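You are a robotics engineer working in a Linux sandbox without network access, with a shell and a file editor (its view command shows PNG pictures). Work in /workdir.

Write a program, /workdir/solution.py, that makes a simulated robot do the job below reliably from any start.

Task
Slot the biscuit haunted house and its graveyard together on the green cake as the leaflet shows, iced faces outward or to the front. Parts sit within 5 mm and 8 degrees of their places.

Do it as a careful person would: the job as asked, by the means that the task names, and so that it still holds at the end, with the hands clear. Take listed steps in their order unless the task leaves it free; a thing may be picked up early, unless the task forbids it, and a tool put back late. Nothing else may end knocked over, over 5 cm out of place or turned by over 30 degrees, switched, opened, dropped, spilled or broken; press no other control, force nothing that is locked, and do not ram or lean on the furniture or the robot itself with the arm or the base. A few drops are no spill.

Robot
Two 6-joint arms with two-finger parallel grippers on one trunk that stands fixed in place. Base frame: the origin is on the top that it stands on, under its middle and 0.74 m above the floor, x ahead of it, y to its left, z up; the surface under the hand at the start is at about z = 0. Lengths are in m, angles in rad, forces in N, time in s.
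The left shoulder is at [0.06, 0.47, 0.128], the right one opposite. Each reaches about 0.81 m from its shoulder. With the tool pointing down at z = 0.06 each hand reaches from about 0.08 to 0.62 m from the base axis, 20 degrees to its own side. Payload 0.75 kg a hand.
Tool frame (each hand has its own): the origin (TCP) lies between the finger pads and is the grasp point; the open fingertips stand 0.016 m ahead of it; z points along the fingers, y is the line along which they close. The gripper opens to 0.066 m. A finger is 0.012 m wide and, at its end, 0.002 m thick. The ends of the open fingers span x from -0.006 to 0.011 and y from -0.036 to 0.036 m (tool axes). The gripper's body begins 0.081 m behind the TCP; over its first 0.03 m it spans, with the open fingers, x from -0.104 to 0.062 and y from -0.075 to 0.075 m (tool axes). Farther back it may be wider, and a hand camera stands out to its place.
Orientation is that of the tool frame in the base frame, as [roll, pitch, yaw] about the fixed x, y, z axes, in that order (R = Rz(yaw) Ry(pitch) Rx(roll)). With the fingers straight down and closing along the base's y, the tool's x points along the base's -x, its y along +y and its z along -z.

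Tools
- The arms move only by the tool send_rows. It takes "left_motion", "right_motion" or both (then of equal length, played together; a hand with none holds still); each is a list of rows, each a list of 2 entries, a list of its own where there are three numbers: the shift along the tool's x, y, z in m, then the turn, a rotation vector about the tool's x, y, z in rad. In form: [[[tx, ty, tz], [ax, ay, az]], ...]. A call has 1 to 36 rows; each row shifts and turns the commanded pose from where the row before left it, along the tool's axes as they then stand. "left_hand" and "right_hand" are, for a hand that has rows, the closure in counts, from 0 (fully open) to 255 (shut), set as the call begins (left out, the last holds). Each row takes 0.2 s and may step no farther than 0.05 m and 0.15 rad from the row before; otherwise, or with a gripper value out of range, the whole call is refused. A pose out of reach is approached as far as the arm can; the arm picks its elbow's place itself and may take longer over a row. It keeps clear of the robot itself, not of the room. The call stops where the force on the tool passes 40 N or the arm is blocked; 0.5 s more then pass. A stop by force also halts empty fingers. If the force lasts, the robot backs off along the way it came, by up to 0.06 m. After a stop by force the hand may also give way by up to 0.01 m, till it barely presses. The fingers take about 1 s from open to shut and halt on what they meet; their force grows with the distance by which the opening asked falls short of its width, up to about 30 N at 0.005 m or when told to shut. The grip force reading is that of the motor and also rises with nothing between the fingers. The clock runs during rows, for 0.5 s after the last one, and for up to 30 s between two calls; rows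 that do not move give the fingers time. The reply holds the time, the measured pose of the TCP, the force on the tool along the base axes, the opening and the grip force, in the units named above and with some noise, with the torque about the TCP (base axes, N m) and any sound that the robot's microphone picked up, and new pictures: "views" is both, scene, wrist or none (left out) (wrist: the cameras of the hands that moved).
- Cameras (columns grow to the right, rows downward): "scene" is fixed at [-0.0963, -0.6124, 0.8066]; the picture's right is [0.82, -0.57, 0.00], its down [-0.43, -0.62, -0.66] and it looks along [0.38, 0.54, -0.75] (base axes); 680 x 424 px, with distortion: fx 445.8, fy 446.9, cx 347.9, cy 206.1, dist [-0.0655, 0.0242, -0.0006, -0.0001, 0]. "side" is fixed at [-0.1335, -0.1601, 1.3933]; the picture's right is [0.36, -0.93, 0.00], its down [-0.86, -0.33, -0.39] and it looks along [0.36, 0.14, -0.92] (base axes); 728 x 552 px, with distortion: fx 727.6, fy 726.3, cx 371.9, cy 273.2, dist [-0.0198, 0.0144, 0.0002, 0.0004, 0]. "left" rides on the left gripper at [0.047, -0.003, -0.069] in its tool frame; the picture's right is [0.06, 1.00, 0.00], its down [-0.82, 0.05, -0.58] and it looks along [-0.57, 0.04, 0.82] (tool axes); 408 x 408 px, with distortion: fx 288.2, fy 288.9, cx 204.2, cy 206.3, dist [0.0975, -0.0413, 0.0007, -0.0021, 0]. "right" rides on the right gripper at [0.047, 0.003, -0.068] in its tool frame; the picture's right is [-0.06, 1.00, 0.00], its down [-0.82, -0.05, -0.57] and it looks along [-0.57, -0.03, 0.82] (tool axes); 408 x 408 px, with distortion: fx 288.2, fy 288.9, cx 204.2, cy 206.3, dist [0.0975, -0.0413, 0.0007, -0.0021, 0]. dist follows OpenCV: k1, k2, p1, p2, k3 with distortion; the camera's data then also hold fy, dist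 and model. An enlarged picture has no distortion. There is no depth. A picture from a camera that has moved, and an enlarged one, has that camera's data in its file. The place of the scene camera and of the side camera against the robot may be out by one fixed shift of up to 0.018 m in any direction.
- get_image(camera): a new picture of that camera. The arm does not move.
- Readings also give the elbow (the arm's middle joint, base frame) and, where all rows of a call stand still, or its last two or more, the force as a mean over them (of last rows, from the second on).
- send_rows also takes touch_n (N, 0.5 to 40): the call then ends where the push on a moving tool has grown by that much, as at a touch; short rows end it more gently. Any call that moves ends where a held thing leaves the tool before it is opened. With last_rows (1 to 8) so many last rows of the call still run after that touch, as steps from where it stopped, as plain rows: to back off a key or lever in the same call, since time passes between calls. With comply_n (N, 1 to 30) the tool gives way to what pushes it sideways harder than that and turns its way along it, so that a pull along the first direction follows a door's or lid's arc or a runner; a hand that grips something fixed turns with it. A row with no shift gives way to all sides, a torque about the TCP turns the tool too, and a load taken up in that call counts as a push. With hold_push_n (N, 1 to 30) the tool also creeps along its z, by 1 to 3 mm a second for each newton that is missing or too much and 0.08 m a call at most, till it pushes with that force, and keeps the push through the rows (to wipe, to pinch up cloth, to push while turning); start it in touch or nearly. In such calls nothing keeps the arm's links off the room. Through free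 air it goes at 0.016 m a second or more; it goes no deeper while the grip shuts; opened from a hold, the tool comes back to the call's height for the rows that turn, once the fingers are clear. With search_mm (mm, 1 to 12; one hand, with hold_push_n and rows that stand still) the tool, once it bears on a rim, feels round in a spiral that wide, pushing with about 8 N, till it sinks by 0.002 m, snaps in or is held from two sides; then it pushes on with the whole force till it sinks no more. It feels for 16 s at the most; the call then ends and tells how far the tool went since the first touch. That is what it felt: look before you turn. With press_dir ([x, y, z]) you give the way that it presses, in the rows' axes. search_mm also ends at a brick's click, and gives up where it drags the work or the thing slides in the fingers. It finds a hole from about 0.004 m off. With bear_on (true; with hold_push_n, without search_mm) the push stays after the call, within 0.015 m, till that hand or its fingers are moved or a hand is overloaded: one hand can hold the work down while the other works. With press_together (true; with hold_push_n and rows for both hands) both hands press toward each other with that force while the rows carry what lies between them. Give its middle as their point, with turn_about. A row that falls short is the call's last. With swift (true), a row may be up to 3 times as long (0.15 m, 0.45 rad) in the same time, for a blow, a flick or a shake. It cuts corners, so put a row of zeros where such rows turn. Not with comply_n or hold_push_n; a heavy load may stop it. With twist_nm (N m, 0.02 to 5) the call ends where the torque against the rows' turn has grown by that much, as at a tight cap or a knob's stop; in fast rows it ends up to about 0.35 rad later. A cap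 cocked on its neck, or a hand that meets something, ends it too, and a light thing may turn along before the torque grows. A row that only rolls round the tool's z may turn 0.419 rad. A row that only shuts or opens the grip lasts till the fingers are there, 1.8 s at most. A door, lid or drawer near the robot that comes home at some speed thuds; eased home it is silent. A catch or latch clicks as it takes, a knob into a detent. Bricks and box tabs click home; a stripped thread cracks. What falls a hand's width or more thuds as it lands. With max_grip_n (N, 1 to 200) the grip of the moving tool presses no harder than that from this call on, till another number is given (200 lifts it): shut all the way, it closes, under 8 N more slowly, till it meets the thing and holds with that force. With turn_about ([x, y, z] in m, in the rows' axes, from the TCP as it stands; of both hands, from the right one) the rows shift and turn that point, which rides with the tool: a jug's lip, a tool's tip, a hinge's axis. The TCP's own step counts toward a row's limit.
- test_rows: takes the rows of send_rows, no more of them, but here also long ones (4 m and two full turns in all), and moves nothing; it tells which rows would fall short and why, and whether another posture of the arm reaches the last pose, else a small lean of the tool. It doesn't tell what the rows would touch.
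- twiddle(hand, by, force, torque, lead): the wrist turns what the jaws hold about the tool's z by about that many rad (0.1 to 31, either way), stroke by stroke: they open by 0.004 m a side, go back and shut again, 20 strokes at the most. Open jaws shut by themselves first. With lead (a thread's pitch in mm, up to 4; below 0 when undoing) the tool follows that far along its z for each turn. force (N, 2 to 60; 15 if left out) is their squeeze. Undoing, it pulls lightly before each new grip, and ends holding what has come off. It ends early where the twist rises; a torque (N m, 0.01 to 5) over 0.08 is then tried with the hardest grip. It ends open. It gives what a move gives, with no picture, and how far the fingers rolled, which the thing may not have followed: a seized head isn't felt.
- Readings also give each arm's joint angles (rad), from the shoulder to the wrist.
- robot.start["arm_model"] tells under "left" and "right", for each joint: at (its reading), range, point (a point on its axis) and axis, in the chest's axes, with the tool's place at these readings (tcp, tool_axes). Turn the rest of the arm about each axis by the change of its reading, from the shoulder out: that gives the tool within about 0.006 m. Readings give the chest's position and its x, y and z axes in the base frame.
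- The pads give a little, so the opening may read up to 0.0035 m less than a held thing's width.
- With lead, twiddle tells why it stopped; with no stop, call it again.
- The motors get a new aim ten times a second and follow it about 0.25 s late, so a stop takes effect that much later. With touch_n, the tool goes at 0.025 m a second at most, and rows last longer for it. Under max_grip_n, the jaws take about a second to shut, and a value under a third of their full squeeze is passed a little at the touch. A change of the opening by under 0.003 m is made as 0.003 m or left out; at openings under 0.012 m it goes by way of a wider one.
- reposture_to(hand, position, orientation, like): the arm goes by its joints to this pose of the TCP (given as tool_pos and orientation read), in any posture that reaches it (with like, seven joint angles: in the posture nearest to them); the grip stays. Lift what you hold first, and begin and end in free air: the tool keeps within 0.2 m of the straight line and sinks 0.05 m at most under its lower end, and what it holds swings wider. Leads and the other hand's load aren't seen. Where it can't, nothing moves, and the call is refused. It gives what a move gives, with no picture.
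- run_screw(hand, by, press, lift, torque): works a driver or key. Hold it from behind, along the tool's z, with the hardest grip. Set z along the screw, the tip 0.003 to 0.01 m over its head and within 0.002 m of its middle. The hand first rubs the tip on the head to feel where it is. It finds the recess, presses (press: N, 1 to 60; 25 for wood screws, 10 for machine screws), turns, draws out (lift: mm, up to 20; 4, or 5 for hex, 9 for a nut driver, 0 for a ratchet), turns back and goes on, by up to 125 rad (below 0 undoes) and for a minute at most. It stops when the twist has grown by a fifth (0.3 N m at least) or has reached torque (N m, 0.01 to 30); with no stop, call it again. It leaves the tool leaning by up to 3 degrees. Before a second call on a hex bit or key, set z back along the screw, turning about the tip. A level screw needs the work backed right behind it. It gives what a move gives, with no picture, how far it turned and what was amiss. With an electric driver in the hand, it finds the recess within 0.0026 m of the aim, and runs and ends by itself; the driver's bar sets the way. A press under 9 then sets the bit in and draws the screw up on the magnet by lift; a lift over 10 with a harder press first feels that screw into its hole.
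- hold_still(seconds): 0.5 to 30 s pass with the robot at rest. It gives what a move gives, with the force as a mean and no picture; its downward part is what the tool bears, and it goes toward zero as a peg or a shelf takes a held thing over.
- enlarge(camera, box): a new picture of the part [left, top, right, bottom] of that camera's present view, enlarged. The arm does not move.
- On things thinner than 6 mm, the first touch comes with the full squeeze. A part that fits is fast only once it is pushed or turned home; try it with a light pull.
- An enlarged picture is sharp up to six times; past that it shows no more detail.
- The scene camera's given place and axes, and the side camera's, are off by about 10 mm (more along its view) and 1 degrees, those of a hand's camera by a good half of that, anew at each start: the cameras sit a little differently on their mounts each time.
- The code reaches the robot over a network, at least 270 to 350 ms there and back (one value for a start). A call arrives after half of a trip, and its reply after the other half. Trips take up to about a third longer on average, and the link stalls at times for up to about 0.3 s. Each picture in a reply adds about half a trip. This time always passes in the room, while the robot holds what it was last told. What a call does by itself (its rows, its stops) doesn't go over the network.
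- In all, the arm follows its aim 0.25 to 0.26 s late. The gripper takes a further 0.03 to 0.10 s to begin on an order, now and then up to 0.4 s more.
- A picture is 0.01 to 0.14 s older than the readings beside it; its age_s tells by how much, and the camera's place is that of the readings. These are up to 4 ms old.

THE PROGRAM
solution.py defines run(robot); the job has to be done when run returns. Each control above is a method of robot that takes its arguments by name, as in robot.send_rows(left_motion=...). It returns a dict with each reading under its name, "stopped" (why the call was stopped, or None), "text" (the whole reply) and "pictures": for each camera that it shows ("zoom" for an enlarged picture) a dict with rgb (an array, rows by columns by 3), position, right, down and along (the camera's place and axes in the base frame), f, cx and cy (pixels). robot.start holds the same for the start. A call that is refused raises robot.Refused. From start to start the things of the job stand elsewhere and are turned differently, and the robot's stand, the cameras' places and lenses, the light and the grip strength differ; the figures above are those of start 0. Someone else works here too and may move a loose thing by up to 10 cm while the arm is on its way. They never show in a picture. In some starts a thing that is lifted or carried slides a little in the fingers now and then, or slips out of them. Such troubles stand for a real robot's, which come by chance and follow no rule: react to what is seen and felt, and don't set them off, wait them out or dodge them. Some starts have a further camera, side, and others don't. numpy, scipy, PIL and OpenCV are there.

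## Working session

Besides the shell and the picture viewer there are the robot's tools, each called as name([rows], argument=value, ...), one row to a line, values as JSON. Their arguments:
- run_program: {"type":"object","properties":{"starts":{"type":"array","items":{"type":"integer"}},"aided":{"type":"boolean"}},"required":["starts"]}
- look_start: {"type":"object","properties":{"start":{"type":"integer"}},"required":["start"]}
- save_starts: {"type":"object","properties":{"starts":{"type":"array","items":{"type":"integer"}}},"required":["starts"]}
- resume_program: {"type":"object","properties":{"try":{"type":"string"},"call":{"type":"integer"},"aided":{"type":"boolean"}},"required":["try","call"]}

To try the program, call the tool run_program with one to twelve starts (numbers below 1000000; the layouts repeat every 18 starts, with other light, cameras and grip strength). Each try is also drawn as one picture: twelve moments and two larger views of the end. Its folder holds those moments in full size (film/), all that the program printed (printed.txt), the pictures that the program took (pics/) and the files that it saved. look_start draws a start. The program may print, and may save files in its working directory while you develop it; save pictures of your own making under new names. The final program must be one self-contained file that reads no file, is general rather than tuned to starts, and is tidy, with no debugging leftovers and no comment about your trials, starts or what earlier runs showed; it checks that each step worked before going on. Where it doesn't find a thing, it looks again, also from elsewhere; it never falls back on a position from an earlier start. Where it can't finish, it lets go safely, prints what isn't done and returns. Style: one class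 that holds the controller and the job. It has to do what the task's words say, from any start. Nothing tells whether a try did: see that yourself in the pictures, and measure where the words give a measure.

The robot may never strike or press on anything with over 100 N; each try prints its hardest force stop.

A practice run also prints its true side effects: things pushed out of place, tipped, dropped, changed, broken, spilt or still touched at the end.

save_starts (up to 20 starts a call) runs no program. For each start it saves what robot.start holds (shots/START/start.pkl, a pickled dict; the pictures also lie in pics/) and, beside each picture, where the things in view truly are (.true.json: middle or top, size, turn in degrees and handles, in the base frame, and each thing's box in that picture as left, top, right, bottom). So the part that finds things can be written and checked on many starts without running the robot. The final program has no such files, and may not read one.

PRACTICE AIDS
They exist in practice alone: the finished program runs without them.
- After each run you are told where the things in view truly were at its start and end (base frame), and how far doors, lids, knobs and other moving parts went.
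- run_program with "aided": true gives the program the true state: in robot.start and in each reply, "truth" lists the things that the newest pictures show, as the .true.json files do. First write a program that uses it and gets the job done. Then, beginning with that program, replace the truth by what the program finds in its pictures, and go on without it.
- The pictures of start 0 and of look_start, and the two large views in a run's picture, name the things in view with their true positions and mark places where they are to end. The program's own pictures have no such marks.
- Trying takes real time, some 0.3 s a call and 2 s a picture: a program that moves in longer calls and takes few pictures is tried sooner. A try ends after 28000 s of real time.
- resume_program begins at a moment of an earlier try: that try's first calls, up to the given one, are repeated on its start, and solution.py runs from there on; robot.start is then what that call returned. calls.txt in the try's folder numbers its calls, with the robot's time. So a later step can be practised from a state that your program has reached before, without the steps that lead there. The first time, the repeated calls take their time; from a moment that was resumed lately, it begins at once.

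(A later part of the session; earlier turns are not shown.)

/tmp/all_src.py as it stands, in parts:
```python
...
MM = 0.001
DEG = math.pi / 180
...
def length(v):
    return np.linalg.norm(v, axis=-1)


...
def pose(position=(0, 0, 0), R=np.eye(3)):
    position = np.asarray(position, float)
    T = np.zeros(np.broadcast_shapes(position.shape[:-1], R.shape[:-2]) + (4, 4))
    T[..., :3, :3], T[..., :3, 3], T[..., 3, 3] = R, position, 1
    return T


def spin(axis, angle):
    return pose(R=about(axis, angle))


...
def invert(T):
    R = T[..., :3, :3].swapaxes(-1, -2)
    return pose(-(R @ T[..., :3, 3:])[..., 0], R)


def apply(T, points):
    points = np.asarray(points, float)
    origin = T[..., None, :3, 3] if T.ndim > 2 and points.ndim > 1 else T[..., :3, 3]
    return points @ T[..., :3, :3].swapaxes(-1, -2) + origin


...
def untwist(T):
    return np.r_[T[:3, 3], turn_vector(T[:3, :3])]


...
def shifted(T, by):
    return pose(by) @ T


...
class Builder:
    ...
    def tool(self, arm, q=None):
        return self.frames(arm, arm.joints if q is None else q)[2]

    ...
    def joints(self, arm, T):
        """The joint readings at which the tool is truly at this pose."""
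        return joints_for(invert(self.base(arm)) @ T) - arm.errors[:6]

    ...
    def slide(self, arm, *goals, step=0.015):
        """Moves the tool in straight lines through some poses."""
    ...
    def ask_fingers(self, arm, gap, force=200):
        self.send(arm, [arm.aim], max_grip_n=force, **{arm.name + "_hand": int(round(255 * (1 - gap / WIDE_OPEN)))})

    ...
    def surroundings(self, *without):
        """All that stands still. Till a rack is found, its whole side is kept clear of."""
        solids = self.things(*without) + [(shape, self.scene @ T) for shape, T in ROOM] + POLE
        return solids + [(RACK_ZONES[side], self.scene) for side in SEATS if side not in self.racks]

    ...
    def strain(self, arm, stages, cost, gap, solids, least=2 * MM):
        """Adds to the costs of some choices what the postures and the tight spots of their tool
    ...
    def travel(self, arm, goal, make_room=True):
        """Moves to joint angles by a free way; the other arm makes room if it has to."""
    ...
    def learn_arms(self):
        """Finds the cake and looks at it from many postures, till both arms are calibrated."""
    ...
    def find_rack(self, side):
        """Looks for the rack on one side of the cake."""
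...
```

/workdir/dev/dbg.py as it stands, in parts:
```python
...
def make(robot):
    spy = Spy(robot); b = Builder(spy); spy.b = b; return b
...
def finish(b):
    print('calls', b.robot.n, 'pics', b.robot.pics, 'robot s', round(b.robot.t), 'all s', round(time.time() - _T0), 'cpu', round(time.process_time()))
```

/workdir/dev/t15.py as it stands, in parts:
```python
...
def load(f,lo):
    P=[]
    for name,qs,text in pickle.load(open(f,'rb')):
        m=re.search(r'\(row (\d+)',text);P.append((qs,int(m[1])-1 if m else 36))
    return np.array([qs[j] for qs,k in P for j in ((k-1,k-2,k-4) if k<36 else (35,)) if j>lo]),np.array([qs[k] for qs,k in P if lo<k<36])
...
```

```bash
cd /workdir/dev; cat src/n_look.py
```

```text
    # ------------------------------------------------------------ looking

    def look(self, arm, around=None):
        """A picture from the hand's camera, enlarged round some points if they are given, with
        the camera's true pose."""
        box = None
        if around is not None:
            arm.lens.pose = self.tool(arm) @ self.mount(arm)
            pixels, width = project(arm.lens, around), arm.lens.rgb.shape[1]
            finest = width * arm.lens.focal[0] / (2500 * length(around.mean(axis=0) - arm.lens.pose[:3, 3]))
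            half = max(np.ptp(pixels, axis=0).max() + 40, finest) / 2
            if half < 0.42 * width:
                middle = np.clip((pixels.min(axis=0) + pixels.max(axis=0)) / 2, half, width - half)
                box = [int(v) for v in (*(middle - half), *(middle + half))]
        if box:
            view = make_view(self.robot.enlarge(camera=arm.name, box=box)["pictures"]["zoom"])
        else:
            view = make_view(self.robot.get_image(camera=arm.name)["pictures"][arm.name])
        view.arm, view.joints, view.pose = arm, arm.joints, self.tool(arm) @ self.mount(arm)
        view.vague = finger_solids(self.tool(arm), arm.gap) + self.body(self.other(arm))
        return view

    def vantage(self, arm, points, solids, normal=None, facing=0.75, reach=(0.15, 0.34), steep=(12, 70), unlike=()):
        """Joint angles from which the hand's camera sees the first of some sets of points, and if
        it can the others. It faces them along their normal, and from another side than some eyes."""
        count, focus = 3000, points[0].mean(axis=0)
        rise, heading = self.random.uniform(*steep, count) * DEG, self.random.uniform(-math.pi, math.pi, count)
        distance = self.random.uniform(*reach, count)
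        R = about(Z, heading) @ about(Y, 90 * DEG + rise) @ about(Z, self.random.uniform(-math.pi, math.pi, count))
        sight = R[..., 2]
        cameras = pose(focus - distance[:, None] * sight, R @ about(X, -14 * DEG))
        tools = cameras @ invert(self.mount(arm))
        cost = 0.6 * (distance / 0.2) ** 2
        if normal is not None:
            cost += short_of(abs(sight @ normal), facing, 0.22)
        for eye in unlike:
            cost += short_of(length(sight - unit(focus - eye)), 0.9, 0.2)
        q = self.joints(arm, tools)
        cost += length((q - arm.joints) * JOINT_TRAVEL)
        cost[spare_travel(q) < 0.1] = np.inf
        cost[np.argsort(cost)[500:]] = np.inf
        cost = self.strain(arm, [tools], cost, WIDE_OPEN, solids, 11 * MM)
        best = np.argsort(cost)[:min(120, np.isfinite(cost).sum())]
        for k, group in enumerate(points):
            local = apply(invert(cameras[best]), group)
            x, y = local[..., 0] / local[..., 2], local[..., 1] / local[..., 2]
            seen = (abs(x) < 0.66) & (abs(y) < 0.66) & ((y < -0.2) | (abs(x) < 0.33))
            seen &= ~hidden(solids, np.repeat(cameras[best, :3, 3], len(group), axis=0),
                            np.tile(group, (len(best), 1)), -0.7 * MM).reshape(seen.shape)
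            cost[best] += (2.5 if k else 7) * (1 - seen.mean(axis=1))
        if not len(best):
            raise RuntimeError(f"the {arm.name} camera cannot get a view")
        best = best[np.argmin(cost[best])]
        self.note("vantage", arm.name, cost[best], distance[best], round(rise[best] / DEG), round(heading[best] / DEG))
        return q[best]

    def look_from(self, arm, q, around=None):
        self.set_fingers(arm, WIDE_OPEN)
        self.travel(arm, q, make_room=not self.other(arm).load)
        return self.look(arm, around)

    def two_looks(self, arm, points, solids, normal, later=(), **options):
        """Pictures of some sets of points from two sides. The first is made for the last set. The
        hand stays at the second, which faces the first set, clear of solids that will come later."""
        solids, around = self.surroundings() + solids, np.vstack(points)
        facing = self.vantage(arm, points, solids + list(later), normal, **options)
        eye = (self.tool(arm, facing) @ self.mount(arm))[:3, 3]
        aside = self.vantage(arm, points[::-1], solids, normal, facing=0.45, unlike=[eye], **options)
        return [self.look_from(arm, q, around) for q in (aside, facing)]

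    def in_view(self):
        """All solids of the job that may hide one another."""
        return self.things() + [(arm.load.shape, self.where(arm.load)) for arm in self.arms if arm.load]

    def cake_sights(self, view, T):
        return [(view, visible_edges(view, [(CAKE, T)], T, self.in_view()[1:]))]

    def true_up(self, view):
        """Corrects a picture's pose by the cake's edges in it."""
        fit = refine(self.cake_sights(view, self.cake), self.cake, [0.7 * MM] * 3 + [0.002] * 3)
        self.note("true up", view.arm.name, round(fit.support, 2), fit.count, untwist(invert(self.cake) @ fit.pose) * 1e3)
        view.pose, view.astray = self.cake @ invert(fit.pose) @ view.pose, fit.count > 30 and fit.support < 0.45
        return view

    def fit_part(self, part, views, T, spread, frame=None, prior=None):
        """Fits a part's pose to pictures, starting from T. It may differ from the prior by about the
        spread: mm along, and degrees about, the axes of a frame. Both are T if left out."""
        spread, frame = np.array(spread) * np.repeat([MM, DEG], 3), T if frame is None else frame
        inner, others = invert(frame) @ T, self.things(part)
        prior = frame if prior is None else prior @ invert(inner)

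        def sights(F):
            solid = (part.shape, F @ inner)
            return [(view, visible_edges(view, [solid], F, others + [solid])) for view in views]

        def fitted(F):
            F = refine(sights(F), F, spread, (7, 5, 4, 3), prior).pose
            return refine(sights(F), F, spread, (3, 2, 2), prior)

        fits = [fitted(frame)]
        if fits[0].support < 0.72 or part.shape.round:
            shifts = grid(*[(axis * 2 * MM, int(2.5 * s / (2 * MM))) for axis, s in zip(frame[:3, :3].T, spread)])
            if part.shape.round:
                poses = T @ turned_at(part.shape.centre, leanings(2.5 * spread[3:].max(), 6 * DEG))
                fits.append(fitted(likeliest(views, part.shape, poses, shifts, others) @ invert(inner)))
            else:
                size = length(np.cross(apply(inner, part.shape.marks)[:, None], np.eye(3))).max(axis=0)
                turns = grid(*[(axis * 3 * MM / r, int(2.5 * s * r / (3 * MM))) for axis, r, s in zip(np.eye(3), size, spread[3:])])
                fits.append(fitted(search(sights(frame), [frame @ pose(R=turn(v)) for v in turns], shifts, 2.5)))
        fit = fits[-1] if fits[-1].support > fits[0].support + 0.03 else fits[0]
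        self.note("fit", part.kind, [round(f.support, 2) for f in fits], fit.count, untwist(invert(frame) @ fit.pose) * np.repeat([1e3, 1 / DEG], 3))
        fit.pose = fit.pose @ inner
        self.keep("fit", views, part.kind, T, fit.pose, others)
        return fit

    # ------------------------------------------------------------ calibrating

    def calibrate(self):
        """Fits both arms' errors and the cake's pose to all sightings of the cake."""
        spread = np.r_[ARM_SPREAD, ARM_SPREAD, 0.1, 0.1, 0.002, 0.3]
        for _ in range(6):
            known = np.r_[self.left.errors, self.right.errors, 0, 0, self.cake[2, 3] - CAKE_TOP, 0]
            H, g = np.diag(spread ** -2.0), known / spread ** 2
            for seen in self.sightings:
                arm = seen.arm
                camera = self.tool(arm, seen.joints) @ self.mount(arm)
                miss = untwist(invert(self.cake @ seen.camera) @ camera)
                to_camera = np.kron(np.eye(2), camera[:3, :3].T)
                J, first = np.zeros((6, 38)), 0 if arm is self.left else 17
                J[:, first:first + 6] = to_camera @ jacobian(seen.joints + arm.errors[:6], self.mount(arm)[:3, 3])
                J[:, first + 6:first + 12] = np.eye(6)
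                J[:, first + 12:first + 17] = carried(invert(camera) @ pose(arm.shoulder))[:, :5]
                J[:, 34:] = -carried(invert(camera) @ self.cake)[:, [0, 1, 2, 5]]
                seen.misfit = math.sqrt(miss @ seen.weight @ miss / 6)
                weight = seen.weight / (1 + (seen.misfit / 2) ** 2)
                H, g = H + J.T @ weight @ J, g + J.T @ weight @ miss
            step = -np.linalg.solve(H, g)
            self.left.errors, self.right.errors = self.left.errors + step[:17], self.right.errors + step[17:34]
            self.scene = self.cake = self.cake @ flat_pose(*step[34:])

    def add_sighting(self, view, fit):
        """Keeps where a picture puts its camera relative to the cake, and how surely."""
        camera = invert(fit.pose) @ view.pose
        covariance = np.linalg.inv(carried(camera).T @ fit.information @ carried(camera)) + np.diag(VIEW_SPREAD ** 2)
        if not self.sightings:
            self.cake = flat_pose(*fit.pose[:2, 3], CAKE_TOP, yaw_of(fit.pose))
        self.sightings.append(Record(arm=view.arm, joints=view.joints, camera=camera, weight=np.linalg.inv(covariance)))
        self.calibrate()

    def rough_cake(self, *views):
        """Where the green patch in some pictures puts the cake, or None."""
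        masks, grounds = zip(*[from_above(view, np.float32(greenness(view.rgb) > 0.22), CAKE_TOP) for view in views])
        cover, T = match_slab(np.max(masks, axis=0), grounds[0], CAKE, np.arange(-30, 31, 3) * DEG)
        return T if cover > 0.25 else None

    def find_cake(self, view, near):
        """Fits the cake to a hand's picture, though the camera's pose is only roughly known."""
        poses = [near @ turned_at(CAKE_MIDDLE, flat_pose(0, 0, z, yaw))
                 for yaw in np.arange(-15, 16, 2.5) * DEG for z in (-0.02, 0, 0.02)]
        green = Record(**vars(view))
        green.tones = np.clip(greenness(view.rgb), 0, 0.4)
        T = search([(green, visible_edges(view, [(CAKE, near)], near))], poses,
                   grid((4 * MM * X, 15), (4 * MM * Y, 15)), 2.5)
        return self.fit_cake(view, T)

    def fit_cake(self, view, near):
        """The cake's pose in a picture, or None."""
        T = near
        for reaches in ((9, 7, 5, 4, 3, 2), (3, 2, 2)):
            fit = refine(self.cake_sights(view, T), T, [0.02] * 3 + [0.1] * 3, reaches)
            T = fit.pose
        self.note("cake", view.arm.name, round(fit.support, 2), fit.count, untwist(invert(near) @ fit.pose) * 1e3)
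        return fit if fit.support > 0.6 and fit.count > 120 else None

    def cake_view(self, arm, tried):
        """A posture that shows the cake from well above all things, unlike those tried."""
        count, target = 4000, apply(self.cake, CAKE_MIDDLE)
        rise, heading, roll = self.random.uniform((40, -90, -180), (85, 90, 180), (count, 3)).T * DEG
        R = about(Z, heading) @ about(Y, 90 * DEG + rise) @ about(Z, roll)
        tools = pose(target - self.random.uniform(0.27, 0.34, (count, 1)) * R[..., 2], R) @ invert(self.mount(arm))
        q, hand = self.joints(arm, tools), apply(tools, hand_balls(WIDE_OPEN)[:, :3])
        low, high = hand.min(axis=1), hand.max(axis=1)
        q = q[(spare_travel(q) > 0.15) & (abs(q[:, 3]) < 1.3) & (low[:, 2] > 0.21) & (low[:, 0] > 0.1)
              & (high[:, 0] < target[0] + 0.07) & (arm.side * tools[:, 1, 3] > -0.1)]
        q = q[self.room(arm, q, self.surroundings() + self.body(self.other(arm))) > 0.019]
        if not len(q):
            raise RuntimeError(f"the {arm.name} camera cannot get a view")
        weights = np.array([3, 2, 2, 1.5, 1.5, 0.7])
        if not tried:
            return q[np.argmin(length((q - np.median(q, axis=0)) * weights))]
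        return q[np.argmax(length((q[:, None] - np.array(tried)) * weights).min(axis=1))]

    def learn_arms(self):
        """Finds the cake and looks at it from many postures, till both arms are calibrated."""
        self.cake = self.rough_cake(*map(make_view, self.robot.start["pictures"].values()))
        if self.cake is None:
            self.cake = flat_pose(0.36, 0.1, CAKE_TOP, 0)
        self.scene = self.cake
        for arm in self.arms:
            self.park(arm)
        for arm in self.arms:
            tried, seen = [], 0
            while seen < 7:
                if len(tried) == 16:
                    raise RuntimeError("the cake is not to be seen")
                tried.append(self.cake_view(arm, tried))
                self.travel(arm, tried[-1])
                view = self.look(arm)
                near = self.cake if seen else self.rough_cake(view)
                fit = self.find_cake(view, near) if near is not None else None
                if fit:
                    self.add_sighting(view, fit)
                    seen += 1
            self.note("errors", arm.errors * 1e3, self.cake[:3, 3] * 1e3, yaw_of(self.cake) / DEG, np.array([s.misfit for s in self.sightings]))
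            self.park(arm)

    def hone(self, arm):
        """Sharpens an arm's calibration by looks at the cake from close by, all round."""
        for k in range(10):
            middle = apply(self.cake, CAKE_MIDDLE + self.random.uniform(-1, 1, 3) * (0.04, 0.06, 0))
            points, rise = middle + grid((0.04 * X, 1), (0.04 * Y, 1)) + 3 * MM * Z, (25, 45, 65)[k % 3]
            view = self.look_from(arm, self.vantage(arm, [points], self.surroundings(), about(Z, 2 * k) @ X,
                                                    steep=(rise - 8, rise + 8)))
            shifts = grid((1.3 * MM * view.pose[:3, 0], 7), (1.3 * MM * view.pose[:3, 1], 7))
            fit = self.fit_cake(view, search(self.cake_sights(view, self.cake), [self.cake], shifts, 1.6))
            if fit:
                self.add_sighting(view, fit)
        self.note("errors", arm.errors * 1e3, self.cake[:3, 3] * 1e3, yaw_of(self.cake) / DEG, np.array([s.misfit for s in self.sightings if s.arm is arm]))
        self.park(arm)

    # ------------------------------------------------------------ finding things

    def follow_cake(self, arm):
        """Finds the cake anew, and moves along all that stands on it."""
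        tried = []
        for _ in range(4):
            tried.append(self.cake_view(arm, tried))
            view = self.look_from(arm, tried[-1])
            near = self.rough_cake(view)
            fit = self.find_cake(view, self.cake if near is None else near)
            if fit:
                before, self.cake = self.cake, flat_pose(*fit.pose[:2, 3], self.cake[2, 3], yaw_of(fit.pose))
                for part in self.parts:
                    if part.place:
                        part.pose = self.cake @ invert(before) @ part.pose
                return

    def rack_sights(self, side, view, T, frame=HERE):
        members = [(RACK, T)] + [(part.shape, T @ part.seat) for part in self.parts if part.rack == side]
        return [(view, visible_edges(view, members, T @ frame, members))]

    def fit_rack(self, side, view, T, least, near=None):
        """Fits a rack with its parts to a picture, starting from T; whether it was there. A picture
        from near one of the parts shows them edge on, and so tells little along the rows."""
        frame = pose(near.seat[:3, 3] if near else RACK.middle)
        spread, prior = np.array([4, 0.5 if near else 4, 0.5, 1, 1, 10 if near else 20]) * MM, T @ frame
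        for reaches in ((7, 5, 4, 3), (3, 2, 2)):
            fit = refine(self.rack_sights(side, view, T, frame), T @ frame, spread, reaches, prior)
            T = fit.pose @ invert(frame)
            T = flat_pose(*T[:2, 3], 0, yaw_of(T))
        self.note("rack", side, round(fit.support, 2), fit.count, untwist(invert(prior) @ T @ frame) * 1e3)
        self.keep("rack", [view], side, prior @ invert(frame), T, [(RACK, T)] + [(p.shape, T @ p.seat) for p in self.parts if p.rack == side])
        if fit.support < least:
            return False
        self.racks[side] = T
        for part in self.parts:
            if part.rack == side:
                part.pose = T @ part.seat
        return True

    def find_rack(self, side):
        """Looks for the rack on one side of the cake."""
        arm, eyes = self.left if side == "left" else self.right, []
        near = self.racks.get(side, self.scene @ pose((RACK_ZONES[side].middle - RACK.middle) * (1, 1, 0) - CAKE_TOP * Z))
        poses = [near @ turned_at(RACK.middle, spin(Z, yaw)) for yaw in np.arange(-30, 31, 2) * DEG]
        points = apply(near, RACK.middle + grid((0.06 * X, 2), (0.06 * Y, 2)) + 0.04 * Z)
        for _ in range(4):
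            view = self.look_from(arm, self.vantage(arm, [points], self.surroundings(), reach=(0.3, 0.38),
                                                    steep=(50, 75), unlike=eyes))
            T = search(self.rack_sights(side, view, near), poses, grid((4 * MM * X, 27), (4 * MM * Y, 27)), 2.5)
            if self.fit_rack(side, view, T, 0.5):
                return
            eyes.append(view.pose[:3, 3])
        raise RuntimeError(f"the {side} rack is not to be seen")

    def sweep(self, likely):
        """Pictures of the table: of some likely spots, and then of all the rest."""
        spots = np.array([0.3, -0.09, 25 * MM]) + grid((0.16 * X, 2), (0.18 * Y, 2))
        for spot in likely + list(spots[np.argsort(length(spots - likely[-1]))]):
            arm = min([arm for arm in self.arms if not arm.load], key=lambda arm: length(arm.shoulder - spot))
            points = spot + grid((0.04 * X, 2), (0.04 * Y, 2))
            try:
                yield self.look_from(arm, self.vantage(arm, [points], self.surroundings(), reach=(0.25, 0.4), steep=(40, 85)))
            except RuntimeError as trouble:
                self.tell(f"searching: {trouble}")

    def inspect(self, part, arm, spot):
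        """Looks at an orange spot from two sides; the pumpkin's pose if it is there, else None."""
        shape = part.shape
        points = spot + grid((0.025 * X, 1), (0.025 * Y, 1), (0.015 * Z, 1))
        try:
            views = self.two_looks(arm, [points], [], None, reach=(0.17, 0.3), steep=(25, 70))
        except RuntimeError:
            return None
        found = [min(orange_spots(view), key=lambda other: length(other - spot), default=None) for view in views]
        self.keep("spot", views, part.kind, pose(spot), pose(spot), [])
        if any(point is None for point in found):
            return None
        centre, miss = crossing(views, np.array(found))
        poses = pose(centre) @ UPRIGHT @ leanings(180 * DEG, 7 * DEG) @ pose(-shape.centre)
        poses = poses[abs(room_of(moved_balls(poses, shape.balls), self.surroundings())) < 5 * MM]
        self.note("spot", spot * 1e3, centre * 1e3, miss * 1e3, len(poses))
        if miss > 4 * MM or not len(poses):
            return None
        T = likeliest(views, shape, poses, grid(*[(1.5 * MM * axis, 1) for axis in np.eye(3)]), self.things())
        fit = self.fit_part(part, views, T, (2, 2, 2, 4, 1, 4), T @ pose(shape.centre))
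        return fit.pose if fit.support > 0.45 else None

    def loose_spots(self, view):
        """The orange spots in a picture that are not on a known thing."""
        solids = self.surroundings()
        return [spot for spot in orange_spots(view) if not hidden(solids, view.pose[:3, 3], spot[None], 2 * MM)[0]]

    def find_pumpkin(self, part):
        """Looks for the pumpkin where the fixed cameras see orange, where it last was, and all over."""
        overviews = [make_view(self.robot.get_image(camera=name)["pictures"][name])
                     for name in ("side", "scene") if name in self.robot.start["pictures"]]
        likely, tried = [spot for view in overviews for spot in self.loose_spots(view)[:1]], []
        self.note("likely", np.array(likely) * 1e3)
        for view in self.sweep(likely + [np.r_[part.last[:2, 3], 25 * MM]]):
            for spot in self.loose_spots(view)[:2]:
                if sum(length(spot - other) < 0.02 for other in tried) < 3:
                    tried.append(spot)
                    part.pose = self.inspect(part, view.arm, spot)
                    if part.pose is not None:
                        self.note("pumpkin", apply(part.pose, part.shape.centre) * 1e3, part.pose[:3, 1])
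                        return
```

```bash
cd /workdir/dev; cat sim.py t40.py x5.py x18.py dbg.py build.sh lg.sh; cat src/0_head.py
```

```text
"""offline planning harness: perfect arms, true poses"""
from lib import *
src=''.join(open(f).read() for f in sorted(glob.glob('/workdir/dev/src/[m-y]*.py')))
VERB=[0]
Builder.note=lambda self,*a: print('   ',*[round(float(x),3) if isinstance(x,(float,np.floating)) else x for x in a]) if VERB[0] else None
Builder.keep=lambda *a:None
F=pickle.load(open('/workdir/dev/fixed.pkl','rb'))
def world(s):
    st=pickle.load(open(f'/workdir/shots/{s}/start.pkl','rb'))
    b=Builder(Record(start=st))
    th={(t['name'],tuple(t['centre'])):t for c in('side','scene') for t in json.load(open(f'/workdir/shots/{s}/pics/000_{c}.true.json'))['things']}.values()
    T=F[s,'side'][1]; b.scene=b.cake=flat_pose(T[0,3],T[1,3],CAKE_TOP,0)
    for side,ref in (('left','gingerbread house front'),('right','plain gingerbread gable')):
        r=[t for t in th if t['name']==ref][0]; b.racks[side]=flat_pose(*r['centre'][:2],0,(r['yaw']+90)*DEG)
    for p in b.parts:
        if p.rack: p.pose=b.racks[p.rack]@p.seat
        else:
            t=[t for t in th if 'pump' in t['name']][0]; p.pose=flat_pose(*t['centre'][:2],0,0)@UPRIGHT
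            if t['tilt']: p.pose=pose((*t['centre'][:2],.0145))@spin(Z,90*DEG)@UPRIGHT@spin(X,t['tilt']*DEG)@pose(-p.shape.centre)
    return b
from sim import *
E=[[5,-8,7,-15,9,15],[20,4,-7,-37,52,-9],[-15,3,-5,36,26,-7],[-28,0,0,72,6,-33],[21,-3,-6,-84,-16,47],[0,10,10,0,-70,0],[0,-10,-10,0,70,0]]
for s in map(int,sys.argv[1:]):
  for shift in (0,15,30):
    out=[]
    for e in (E[1],E[3],E[5],E[6]):
        b=world(s);b.left.errors[:6]=np.array(e)*1e-3
        b.racks['left']=shifted(b.racks['left'],shift*MM*X)
        for p in b.parts:
            if p.rack=='left': p.pose=b.racks['left']@p.seat
        row=[]
        for place in LEAFLET:
            if place.kind in('gravestone','ghost'):
                part=b.choose(place);pl=b.plan(part,place);row.append('X' if not np.isfinite(pl.cost) else f"{pl.cost:.0f}"+('H' if pl.meeting is not None else ''))
            else: part=[p for p in b.parts if p.kind==place.kind and not p.place][0]
            part.pose=b.cake@place.poses[0];part.place=place;part.rack=None
        out.append(' '.join(row))
    print(s,shift,' | '.join(out),flush=True)
def run(robot):
    b = make(robot)
    try: b.build()
    except Exception: traceback.print_exc(file=_LOG); print(traceback.format_exc()[-600:])
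    finish(b)
def wall(b):
    arm = b.left
    for waist in (-0.35, -0.6, -0.8, -1.1):
        q = np.array([waist, -0.15, 1.9, 0, 1.2, 0.]); b.send(arm, [q] * 3)
        for k in range(70):
            q = q + (0, -0.012, 0.006, 0, 0, 0); b.send(arm, [q] * 2); text = b.robot.last['text']
            if 'leant' in text:
                up, fo, _ = b.frames(arm, arm.joints[None]); B = moved_balls(up, UPPER_BALLS)
                b.note('WALL', arm.joints.tolist(), (B[0, :, 1] + B[0, :, 3]).max() * 1e3, b.cake[:3, 3] * 1e3, yaw_of(b.cake) / DEG, arm.errors[:2] * 1e3); break
        b.send(arm, [np.array([waist, -0.15, 1.9, 0, 1.2, 0.])] * 3)
def run(robot):
    b = make(robot)
    try:
        b.learn_arms()
        if b.cake[1, 3] < 0.07: wall(b)
        else:
            for side in SEATS: b.find_rack(side)
            for arm in b.arms: b.hone(arm)
            for place in LEAFLET:
                if place.kind in ('gravestone', 'ghost'):
                    b.note('=====', place.kind); b.fill(place)
            b.free_hands()
    except Exception: traceback.print_exc(file=_LOG); print(traceback.format_exc()[-600:])
    finish(b)


# ======== development only
import pickle, traceback, time, os
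np.set_printoptions(precision=2, suppress=True, linewidth=220)
_LOG = open('log.txt', 'w'); _KEEP = open('keep.pkl', 'wb'); _T0 = time.time(); _RD = open('read.txt', 'w')
def _note(self, *a):
    print(getattr(self, 'calls', 0), *[round(float(x), 3) if isinstance(x, (float, np.floating)) else x for x in a], file=_LOG, flush=True)
Builder.note = _note
class Spy:
    def __init__(s, robot):
        s.r = robot; s.start = robot.start; s.Refused = robot.Refused; s.n = 0; s.last = dict(robot.start); s.b = None; s.pics = 0; s.t = 0
    def __getattr__(s, name):
        def call(**k):
            t = time.time(); r = getattr(s.r, name)(**k); s.t += time.time() - t; s.n += 1; s.last.update(r)
            if r.get('pictures'): s.pics += 1
            if name == 'send_rows':
                a = 'left' if 'left_motion' in k else 'right'
                print(s.n, a[0], len(k[a + '_motion']), k.get(a + '_hand', '-'), *['%.1f/%.1f' % (r[x + '_finger_gap'] * 1e3, r[x + '_grasp_force']) for x in ('left', 'right')], *np.delete(r[a + '_joint angles'], 2), r[a + '_force'], file=_RD, flush=True)
            if s.b is not None:
                s.b.calls = s.n
                odd = [l for l in r['text'].split('\n') if any(w in l.lower() for w in ('sound', 'heard', 'blocked', 'leant', 'thud', 'crack', 'left the')) and 'none' not in l.lower()]
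                key = [''.join(c for c in l if not c.isdigit()) for l in odd]
                if odd and key != s.__dict__.get('key'): s.b.note('TEXT', odd)
                s.key = key
            return r
        return call
_IDS = {id(v): k for k, v in SHAPES.items()}; _IDS[id(CAKE)] = 'cake'; _IDS[id(RACK)] = 'rack'
for _k, _v in enumerate(FINGER_BLOCKS + HAND_BLOCKS + UPPER_BLOCKS + FOREARM_BLOCKS): _IDS[id(_v)] = _k
def _named(solids): return [(_IDS[id(s)], T) for s, T in solids]
def _keep(self, tag, views, name, prior, result, others):
    V = []
    for v in views:
        d = {a: b for a, b in vars(v).items() if a in ('pose', 'focal', 'centre', 'dist')}
        d.update(jpg=cv2.imencode('.png', v.rgb.astype(np.uint8))[1], vague=_named(v.vague), arm=getattr(getattr(v, 'arm', None), 'name', '')); V.append(d)
    pickle.dump(dict(tag=tag, call=getattr(self, 'calls', 0), views=V, name=name, prior=prior, result=result, others=_named(others), cake=self.cake), _KEEP); _KEEP.flush()
Builder.keep = _keep
def make(robot):
    spy = Spy(robot); b = Builder(spy); spy.b = b; return b
def things(robot):
    t = robot.start['truth']; return t['things'] if isinstance(t, dict) else t
def finish(b):
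    print('calls', b.robot.n, 'pics', b.robot.pics, 'robot s', round(b.robot.t), 'all s', round(time.time() - _T0), 'cpu', round(time.process_time()))
#!/bin/bash
# usage: build.sh [experiment.py]  -> /workdir/solution.py
cd /workdir/dev
cat src/*.py > /workdir/solution.py
if [ -n "$1" ]; then cat dbg.py "$@" >> /workdir/solution.py; fi
python -m py_compile /workdir/solution.py && wc -l /workdir/solution.py
#!/bin/bash
# lg.sh RUN from to : compact log
f=$(ls -d /workdir/runs/$1*)/log.txt
awk -v a=${2:-0} -v b=${3:-99999} '$1+0>=a && $1+0<=b || $1!~/^[0-9]+$/' $f | awk '/ closed /{printf "%s/%s/%s ", $(NF-2),$(NF-1),$NF; c=1; next} {if(c){print ""; c=0}; print}' | sed 's/np.float64//g; s/np.int64//g; s/  */ /g' | cut -c1-300
"""Builds the biscuit haunted house and its graveyard on the green cake.

The hands' cameras and joints are calibrated on the cake. Each part is then found by its edges,
pinched lightly, handed to the other arm if need be, and lowered into its place while the free
hand's camera watches.
"""
import math
import re
from types import SimpleNamespace as Record

import cv2
import numpy as np
from scipy.optimize import linear_sum_assignment
from scipy.sparse.csgraph import dijkstra
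from scipy.spatial.transform import Rotation

MM = 0.001
DEG = math.pi / 180
```

```bash
cd /workdir; python - <<'E'
import json
d=json.load(open('shots/3/pics/000_side.true.json'))
for t in d['things']: print({k:v for k,v in t.items() if k not in('box',)})
E
ls runs | tail -20; cat dev/src/a_math.py | sed -n 1,185p
```

```text
{'name': 'gingerbread house front', 'centre': [0.394, 0.354, 0.078], 'size': [0.153, 0.007, 0.145], 'yaw': -104.0, 'tilt': 0, 'foot_top_z': [0.006, 0.151]}
{'name': 'gingerbread side wall', 'centre': [0.264, 0.452, 0.047], 'size': [0.091, 0.007, 0.082], 'yaw': -104.0, 'tilt': 0, 'foot_top_z': [0.006, 0.088]}
{'name': 'gingerbread side wall', 'centre': [0.233, 0.331, 0.047], 'size': [0.091, 0.007, 0.082], 'yaw': -104.0, 'tilt': 0, 'foot_top_z': [0.006, 0.088]}
{'name': 'split tree biscuit', 'centre': [0.336, 0.431, 0.057], 'size': [0.084, 0.007, 0.102], 'yaw': -104.0, 'tilt': 0, 'foot_top_z': [0.006, 0.108]}
{'name': 'pointed tree biscuit', 'centre': [0.307, 0.315, 0.055], 'size': [0.084, 0.007, 0.098], 'yaw': -104.0, 'tilt': 0, 'foot_top_z': [0.006, 0.104]}
{'name': 'ghost biscuit', 'centre': [0.158, 0.32, 0.041], 'size': [0.044, 0.007, 0.07], 'yaw': -104.0, 'tilt': 0, 'foot_top_z': [0.006, 0.076]}
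{'name': 'gravestone biscuit', 'centre': [0.205, 0.502, 0.035], 'size': [0.032, 0.007, 0.058], 'yaw': -104.0, 'tilt': 0, 'foot_top_z': [0.006, 0.064]}
{'name': 'gravestone biscuit', 'centre': [0.189, 0.442, 0.035], 'size': [0.032, 0.007, 0.058], 'yaw': -104.0, 'tilt': 0, 'foot_top_z': [0.006, 0.064]}
{'name': 'gravestone biscuit', 'centre': [0.174, 0.382, 0.035], 'size': [0.032, 0.007, 0.058], 'yaw': -104.0, 'tilt': 0, 'foot_top_z': [0.006, 0.064]}
{'name': 'plain gingerbread gable', 'centre': [0.472, -0.3, 0.078], 'size': [0.153, 0.007, 0.145], 'yaw': -87.0, 'tilt': 0, 'foot_top_z': [0.006, 0.151]}
{'name': 'bat biscuit', 'centre': [0.307, -0.308, 0.041], 'size': [0.132, 0.007, 0.07], 'yaw': -87.0, 'tilt': 0, 'foot_top_z': [0.006, 0.076]}
{'name': 'roof biscuit', 'centre': [0.362, -0.305, 0.053], 'size': [0.136, 0.007, 0.093], 'yaw': -87.0, 'tilt': 0, 'foot_top_z': [0.006, 0.099]}
{'name': 'roof biscuit', 'centre': [0.417, -0.303, 0.053], 'size': [0.136, 0.007, 0.093], 'yaw': -87.0, 'tilt': 0, 'foot_top_z': [0.006, 0.099]}
{'name': 'sugar pumpkin', 'centre': [0.015, -0.194, 0.023], 'size': [0.032, 0.032, 0.045], 'yaw': -13.0, 'tilt': 0, 'foot_top_z': [0.0, 0.045]}
{'name': 'fence biscuit', 'centre': [0.248, -0.226, 0.032], 'size': [0.062, 0.007, 0.051], 'yaw': -87.0, 'tilt': 0, 'foot_top_z': [0.006, 0.057]}
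{'name': 'fence biscuit', 'centre': [0.253, -0.319, 0.032], 'size': [0.062, 0.007, 0.051], 'yaw': -87.0, 'tilt': 0, 'foot_top_z': [0.006, 0.057]}
054_start97
055_start105
055_start106
055_start108
055_start110
055_start111
055_start115
056_start105
056_start108
056_start115
057_start105
057_start108
057_start110
057_start111
058_start123
058_start124
058_start126
058_start128
058_start129
058_start133


# ---------------------------------------------------------------- rigid motions
# A pose is a 4 x 4 matrix. Most functions here also take stacks of poses or angles.

X, Y, Z = np.eye(3)
HERE = np.eye(4)


def length(v):
    return np.linalg.norm(v, axis=-1)


def unit(v):
    return v / (length(v)[..., None] + 1e-12)


def about(axis, angle):
    x, y, z = axis
    K = np.array([[0, -z, y], [z, 0, -x], [-y, x, 0]])
    angle = np.asarray(angle)[..., None, None]
    return np.eye(3) + np.sin(angle) * K + (1 - np.cos(angle)) * (K @ K)


def turn(vector):
    return cv2.Rodrigues(np.asarray(vector, float))[0]


def turn_vector(R):
    s = 0.5 * np.array([R[2, 1] - R[1, 2], R[0, 2] - R[2, 0], R[1, 0] - R[0, 1]])
    sine, cosine = np.linalg.norm(s), 0.5 * (np.trace(R) - 1)
    if cosine < -0.99:
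        return Rotation.from_matrix(R).as_rotvec()
    return s * np.arctan2(sine, cosine) / sine if sine > 1e-12 else s


def pose(position=(0, 0, 0), R=np.eye(3)):
    position = np.asarray(position, float)
    T = np.zeros(np.broadcast_shapes(position.shape[:-1], R.shape[:-2]) + (4, 4))
    T[..., :3, :3], T[..., :3, 3], T[..., 3, 3] = R, position, 1
    return T


def spin(axis, angle):
    return pose(R=about(axis, angle))


def flat_pose(x, y, z, yaw):
    return pose((x, y, z), about(Z, yaw))


def yaw_of(T):
    return np.arctan2(T[..., 1, 0], T[..., 0, 0])


def invert(T):
    R = T[..., :3, :3].swapaxes(-1, -2)
    return pose(-(R @ T[..., :3, 3:])[..., 0], R)


def apply(T, points):
    points = np.asarray(points, float)
    origin = T[..., None, :3, 3] if T.ndim > 2 and points.ndim > 1 else T[..., :3, 3]
    return points @ T[..., :3, :3].swapaxes(-1, -2) + origin


def twist(x):
    """The pose that shifts by x[:3] and turns by the rotation vector x[3:]."""
    return pose(x[:3], turn(x[3:6]))


def untwist(T):
    return np.r_[T[:3, 3], turn_vector(T[:3, :3])]


def carried(T):
    """Takes a small shift and turn from the frame T to the frame in which T is given."""
    R = T[:3, :3]
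    return np.block([[R, np.cross(np.eye(3), T[:3, 3]) @ R], [np.zeros((3, 3)), R]])


def shifted(T, by):
    return pose(by) @ T


def turned_at(point, motion):
    """The same turn, made about another point."""
    return pose(point) @ motion @ pose(-np.asarray(point))


def blend(A, B, t):
    R = A[:3, :3] @ turn(t * turn_vector(A[:3, :3].T @ B[:3, :3]))
    return pose(A[:3, 3] + t * (B[:3, 3] - A[:3, 3]), R)


def apart(A, B, point=(0, 0, 0)):
    """Distance (at a point that rides with them) and angle between two poses."""
    return length(apply(A, point) - apply(B, point)), length(turn_vector(A[:3, :3].T @ B[:3, :3]))


def short_of(value, wanted, scale):
    """A cost that is nil from the wanted value up, and one at a scale's length below it."""
    return (np.maximum(wanted - value, 0) / scale) ** 2


# ---------------------------------------------------------------- the arm

UPPER_ARM = np.array([0.05955, 0.0, 0.3])
KINK = math.atan2(UPPER_ARM[0], UPPER_ARM[2])
FOREARM, HAND = 0.3, 0.1998
JOINT_LOW = np.array([-2.2, -1.4, 0.45, -2.6, 0.2, -3.05])
JOINT_HIGH = np.array([2.2, 1.22, 3.10, 2.6, 2.199, 3.05])
JOINT_SETS = np.array([[(k >> bit) & 1 for bit in range(6)] for k in range(1, 64)], float)
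JOINT_TRAVEL = np.array([0.45, 0.4, 0.3, 0.15, 0.15, 0.08])
NUDGE_NOISE = 1e-3 * np.array([0.4, 1.5, 1.0, 0.5, 0.5, 0.5])
ARM_SPREAD = np.array([0.02, 0.02, 0.02, 0.06, 0.06, 0.06] + [0.005] * 6 + [0.002] * 3 + [0.005] * 2)
VIEW_SPREAD = np.array([0.2 * MM] * 3 + [0.0006] * 3)


def frames(q):
    """The poses of the upper arm, the forearm and the tool, seen from the shoulder."""
    upper = about(Z, q[..., 0]) @ about(Y, q[..., 1])
    fore = upper @ about(Y, q[..., 2])
    hand = fore @ about(Z, q[..., 3]) @ about(Y, q[..., 4]) @ about(Z, q[..., 5])
    elbow = upper @ UPPER_ARM
    return (pose(R=upper @ about(Y, KINK)), pose(elbow, fore),
            pose(elbow + FOREARM * fore[..., 2] + HAND * hand[..., 2], hand))


def chain(q):
    """The tool's pose, a point on each joint's axis, and the axes."""
    _, fore, T = frames(q)
    elbow, wrist, level = fore[:3, 3], apply(fore, FOREARM * Z), fore[:3, 1]
    axes = np.array([Z, level, level, fore[:3, 2], fore[:3, :3] @ about(Z, q[3])[:, 1], T[:3, 2]])
    return T, np.array([np.zeros(3), np.zeros(3), elbow, wrist, wrist, wrist]), axes


def joints_for(T):
    """Joint angles (elbow up) for a tool pose seen from the shoulder; stretched if too far."""
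    x, y, z = np.moveaxis(T[..., :3, 3] - HAND * T[..., :3, 2], -1, 0)
    upper = length(UPPER_ARM)
    c = np.clip((x * x + y * y + z * z - upper ** 2 - FOREARM ** 2) / (2 * upper * FOREARM), -1, 1)
    waist, bend = np.arctan2(y, x), np.arccos(c)
    lean = np.arctan2(np.hypot(x, y), z) - np.arctan2(FOREARM * np.sin(bend), upper + FOREARM * c)
    R = about(Y, -lean - bend) @ about(Z, -waist) @ T[..., :3, :3]
    return np.stack([waist, lean - KINK, bend + KINK, np.arctan2(R[..., 1, 2], R[..., 0, 2]),
                     np.arccos(np.clip(R[..., 2, 2], -1, 1)), np.arctan2(R[..., 2, 1], -R[..., 2, 0])], -1)


def jacobian(q, point=(0, 0, 0)):
    """How a point that rides with the tool moves, and how the tool turns, with each joint."""
    T, points, axes = chain(q)
    return np.vstack([np.cross(axes, apply(T, point) - points).T, axes.T])


def spare_travel(q):
    """How far the joint that is nearest to its limit can still go."""
    return np.minimum(q - JOINT_LOW, JOINT_HIGH - q).min(axis=-1)


def rows_through(joints):
    """The rows of tool motion that lead from the first of some joint angles through the others."""
    poses = frames(np.array(joints))[2]
    return [untwist(step).round(7).reshape(2, 3).tolist() for step in invert(poses[:-1]) @ poses[1:]]


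def eased(count):
    """Shares of a way, in steps that begin and end gently."""
    t = np.arange(1, count + 1) / count
    return t - 0.8 * np.sin(2 * math.pi * t) / (2 * math.pi)


def give(q):
    """How far a joint's aim lies from its angle at rest (sag under the arm's weight), and by how
    much more when it just moves (friction), rad."""
    T, points, axes = chain(q)
    masses = ((0.8, 2, 0.65 * points[2]), (0.75, 3, 0.4 * points[2] + 0.6 * points[3]),
              (0.9, 6, points[3] + 0.1 * T[:3, 2] - 0.015 * T[:3, 0]))
    torque = np.zeros(6)
    for mass, carried_by, centre in masses:
        lever, a = centre - points[:carried_by], axes[:carried_by]
        torque[:carried_by] += 9.81 * mass * (a[:, 1] * lever[:, 0] - a[:, 0] * lever[:, 1])
    sag = np.array([0.0, -2.0, -0.7, -7.0, -12.0, -20.0]) * torque
    friction = np.array([3.0, 4.5 + 1.7 * abs(torque[1]), 4.5, 3.0, 4.0, 3.0])
    return 1e-3 * sag, 1e-3 * friction
```

View /workdir/shots/3/pics/000_side.png

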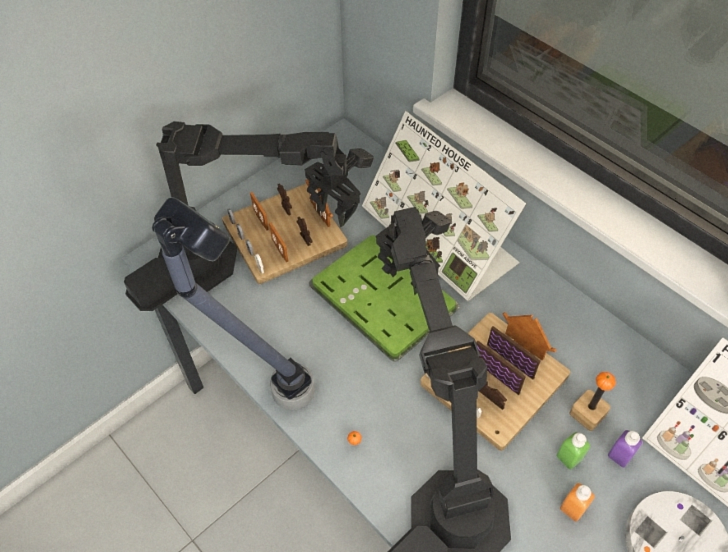

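```bash
cd /workdir/dev; cat > x19.py <<'E'
def run(robot):
    b = make(robot)
    try:
        b.learn_arms(); b.find_rack('left'); arm = b.left; R = b.racks['left']
        b.ask_fingers(arm, 14 * MM)
        yaws = np.arange(0, 360, 15) * DEG
        T = R @ pose((0.045, -0.10, 0.012)) @ spin(Z, yaws) @ spin(Y, math.pi) @ pose(-17.5 * MM * Z)
        c = b.strain(arm, [T, shifted(T, 0.08 * Z)], np.zeros(len(T)), 14 * MM, b.surroundings())
        b.note('cost', c); T = T[c.argmin()]
        b.travel(arm, b.joints(arm, shifted(T, 0.08 * Z))); b.slide(arm, T)
        b.note('at', apply(invert(R), apply(b.tool(arm), 17.5 * MM * Z)) * 1e3)
        for k in range(1, 9):
            try: b.slide(arm, shifted(T, -5 * MM * k * R[:3, 0]))
            except RuntimeError as e: b.note('stop', e); break
            b.note('at', apply(invert(R), apply(b.tool(arm), 17.5 * MM * Z)) * 1e3, b.robot.last['left_force'])
            if length(np.array(b.robot.last['left_force'])) > 25: break
        b.slide(arm, T); b.slide(arm, shifted(T, 0.08 * Z)); b.find_rack('left')
        b.note('moved', untwist(invert(R) @ b.racks['left']) * 1e3)
    except Exception: traceback.print_exc(file=_LOG); print(traceback.format_exc()[-600:])
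    finish(b)
E
./build.sh x19.py
```

```text
1994 /workdir/solution.py
```

run_program(starts=[129])

```text
start 129: the program ran to its end; ended at 237 s after 85 calls; force stops 0; side effects: hh grave2 is still touched; picture: runs/059_start129/film.png
truly, at the start (base frame, m): gingerbread house front middle [0.394, 0.354, 0.078], turned -104.0 degrees; gingerbread side wall middle [0.264, 0.452, 0.047], turned -104.0 degrees; gingerbread side wall middle [0.233, 0.331, 0.047], turned -104.0 degrees; split tree biscuit middle [0.336, 0.431, 0.057], turned -104.0 degrees; pointed tree biscuit middle [0.307, 0.315, 0.055], turned -104.0 degrees; ghost biscuit middle [0.158, 0.32, 0.041], turned -104.0 degrees; gravestone biscuit middle [0.205, 0.502, 0.035], turned -104.0 degrees; gravestone biscuit middle [0.189, 0.442, 0.035], turned -104.0 degrees; gravestone biscuit middle [0.174, 0.382, 0.035], turned -104.0 degrees; plain gingerbread gable middle [0.472, -0.3, 0.078], turned -87.0 degrees; bat biscuit middle [0.307, -0.308, 0.041], turned -87.0 degrees; roof biscuit middle [0.362, -0.305, 0.053], turned -87.0 degrees; roof biscuit middle [0.417, -0.303, 0.053], turned -87.0 degrees; sugar pumpkin middle [0.015, -0.194, 0.023], turned -13.0 degrees; fence biscuit middle [0.248, -0.226, 0.032], turned -87.0 degrees; fence biscuit middle [0.253, -0.319, 0.032], turned -87.0 degrees
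truly, at the end (base frame, m): gingerbread house front middle [0.377, 0.359, 0.078], turned -110.0 degrees; gingerbread side wall middle [0.257, 0.469, 0.047], turned -110.0 degrees; gingerbread side wall middle [0.215, 0.352, 0.047], turned -110.0 degrees; split tree biscuit middle [0.327, 0.441, 0.057], turned -110.0 degrees; pointed tree biscuit middle [0.286, 0.328, 0.055], turned -109.0 degrees; ghost biscuit middle [0.139, 0.348, 0.041], turned -110.0 degrees; gravestone biscuit middle [0.203, 0.525, 0.035], turned -110.0 degrees; gravestone biscuit middle [0.182, 0.466, 0.035], turned -110.0 degrees; gravestone biscuit middle [0.161, 0.408, 0.035], turned -110.0 degrees; plain gingerbread gable middle [0.472, -0.3, 0.078], turned -87.0 degrees; bat biscuit middle [0.307, -0.308, 0.041], turned -87.0 degrees; roof biscuit middle [0.362, -0.305, 0.053], turned -87.0 degrees; roof biscuit middle [0.417, -0.303, 0.053], turned -87.0 degrees; sugar pumpkin middle [0.015, -0.194, 0.023], turned -13.0 degrees; fence biscuit middle [0.248, -0.226, 0.032], turned -87.0 degrees; fence biscuit middle [0.253, -0.319, 0.032], turned -87.0 degrees
calls 85 pics 16 robot s 140 all s 150 cpu 10
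```

```bash
cd /workdir/dev; ./lg.sh 059 45 99; tail -22 ../runs/059*/read.txt
```

```text
46 cake right 0.89 410 [ 0.34 0.1 0.45 -6.45 -2.12 -1.98]
46 travel right [[325, -77, 237]]
50 cake right 0.98 415 [-0.07 -0.18 0.57 3.33 2.41 -0.24]
50 travel right [[324, -51, 252]]
54 cake right 0.97 350 [ 0.15 0.03 -0.32 -0.3 1.42 -0. ]
54 travel right [[276, 15, 234]]
57 cake right 0.88 351 [-0.04 0.25 -0.41 0.39 2.48 -0.18]
57 errors [ -1.47 4.8 -0.62 -27.71 1.48 -1.19 -0.05 2. 1.59 6.1 -1.83 -1.31 -0.22 -0.94 -0.19 -2.01 -4.03] [385.37 89.23 21.79] -0.368 [0.25 0.24 1.12 0.51 0.71 0.36 1.05 0.27 0.27 0.44 0.43 0.38 0.16 0.26]
57 travel right [[350, -360, 260]]
60 vantage left 8.439 0.303 68 15
60 travel left [[291, 371, 263]]
63 rack left 0.92 842 [ 0.94 -0.98 -0.29 0. 0. -4.36]
64 cost [0.07 inf inf inf inf 2.16 0.79 inf inf inf 4.46 inf 0.25 inf inf inf inf 1.97 0.79 2.16 inf inf inf 1.49]
64 travel left [[418, 241, 110]]
68 at [ 46.12 -101.42 13.39]
69 at [ 40.55 -99.21 11.42] [8.4, -5.6, 0.0]
70 at [ 34.31 -100.74 10.67] [3.6, -2.7, -1.5]
71 at [ 31.63 -100.16 11.88] [7.3, -5.6, -2.7]
72 at [ 25.46 -100.36 12.79] [6.1, -4.6, -1.6]
73 at [ 20.39 -100.03 13.2 ] [7.6, -5.5, -0.2]
74 at [ 15.88 -99.62 13.05] [7.9, -4.1, -0.2]
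75 at [ 9.76 -99.89 13.28] [5.4, -3.0, 0.7]
76 at [ 6.17 -100.21 13.3 ] [8.5, -5.6, 2.9]
80 vantage left 3.248 0.306 55 77
81 travel left [[246, 254, 232]]
85 rack left 0.92 1042 [-1.17 -2.08 0. 0. 0. 8.49]
85 moved [-17.54 -0.06 0. 0. 0. -96.23]
52 r 36 - 65.9/0.0 65.9/0.0 1.016 -0.056 1.833 -0.037 0.412 -2.808 [8.7, 12.0, 3.4]
53 r 7 - 65.9/0.0 65.9/0.0 1.019 -0.075 1.868 -0.035 0.361 -2.89 [2.2, 6.2, 1.0]
56 r 31 - 65.9/0.0 65.9/0.1 1.431 0.721 0.665 -0.827 1.834 -1.26 [0.9, 4.2, 0.5]
59 r 36 - 65.9/0.1 65.9/0.2 0.424 -0.312 1.813 -0.07 1.403 0.431 [10.7, 6.1, 6.8]
60 r 1 - 65.9/0.1 65.9/0.1 0.424 -0.312 1.815 -0.068 1.398 0.431 [5.6, 3.6, 3.4]
62 l 8 - 65.9/0.0 65.9/0.1 0.518 -0.325 1.806 -0.188 1.73 0.447 [1.5, -0.2, -3.3]
64 l 1 201 13.8/0.1 65.9/0.0 0.518 -0.325 1.805 -0.188 1.73 0.447 [-1.4, 0.1, -3.2]
66 l 16 - 13.8/0.0 65.9/0.1 0.592 0.281 1.606 -0.091 1.285 0.365 [-2.8, 2.2, -2.4]
68 l 13 - 13.8/0.1 65.9/0.1 0.595 0.382 1.735 -0.087 1.045 0.37 [2.1, -2.2, -1.0]
69 l 4 - 13.8/0.0 65.9/0.0 0.597 0.374 1.758 -0.089 1.037 0.367 [8.4, -5.6, 0.0]
70 l 4 - 13.8/0.1 65.9/0.1 0.604 0.36 1.782 -0.087 1.026 0.379 [3.6, -2.7, -1.5]
71 l 4 - 13.5/0.0 65.9/0.0 0.606 0.347 1.798 -0.091 1.018 0.375 [7.3, -5.6, -2.7]
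72 l 4 - 13.5/0.1 65.9/0.1 0.611 0.33 1.822 -0.089 1.011 0.382 [6.1, -4.6, -1.6]
73 l 4 - 13.5/0.0 65.9/0.0 0.613 0.314 1.845 -0.087 1.004 0.389 [7.6, -5.5, -0.2]
74 l 4 - 13.5/0.1 65.9/0.1 0.614 0.304 1.862 -0.086 0.998 0.389 [7.9, -4.1, -0.2]
75 l 4 - 13.5/0.0 65.9/0.0 0.623 0.29 1.883 -0.093 0.995 0.401 [5.4, -3.0, 0.7]
76 l 4 - 13.5/0.1 65.9/0.0 0.623 0.279 1.899 -0.084 0.986 0.398 [8.5, -5.6, 2.9]
78 l 8 - 13.8/0.1 65.9/0.0 0.595 0.384 1.747 -0.089 1.049 0.37 [-6.9, 5.0, -2.5]
80 l 13 - 13.8/0.0 65.9/0.0 0.597 0.283 1.613 -0.089 1.279 0.365 [4.1, -3.2, -0.2]
81 l 1 0 65.9/0.1 65.9/0.0 0.597 0.283 1.611 -0.091 1.283 0.365 [-3.5, 3.5, -3.6]
83 l 36 - 65.9/0.1 65.9/0.0 1.302 -0.04 1.822 -0.728 1.833 -1.808 [4.6, -10.3, 1.7]
84 l 6 - 65.9/0.1 65.9/0.0 1.321 -0.047 1.826 -0.749 1.848 -1.866 [0.9, -4.6, 0.7]
```

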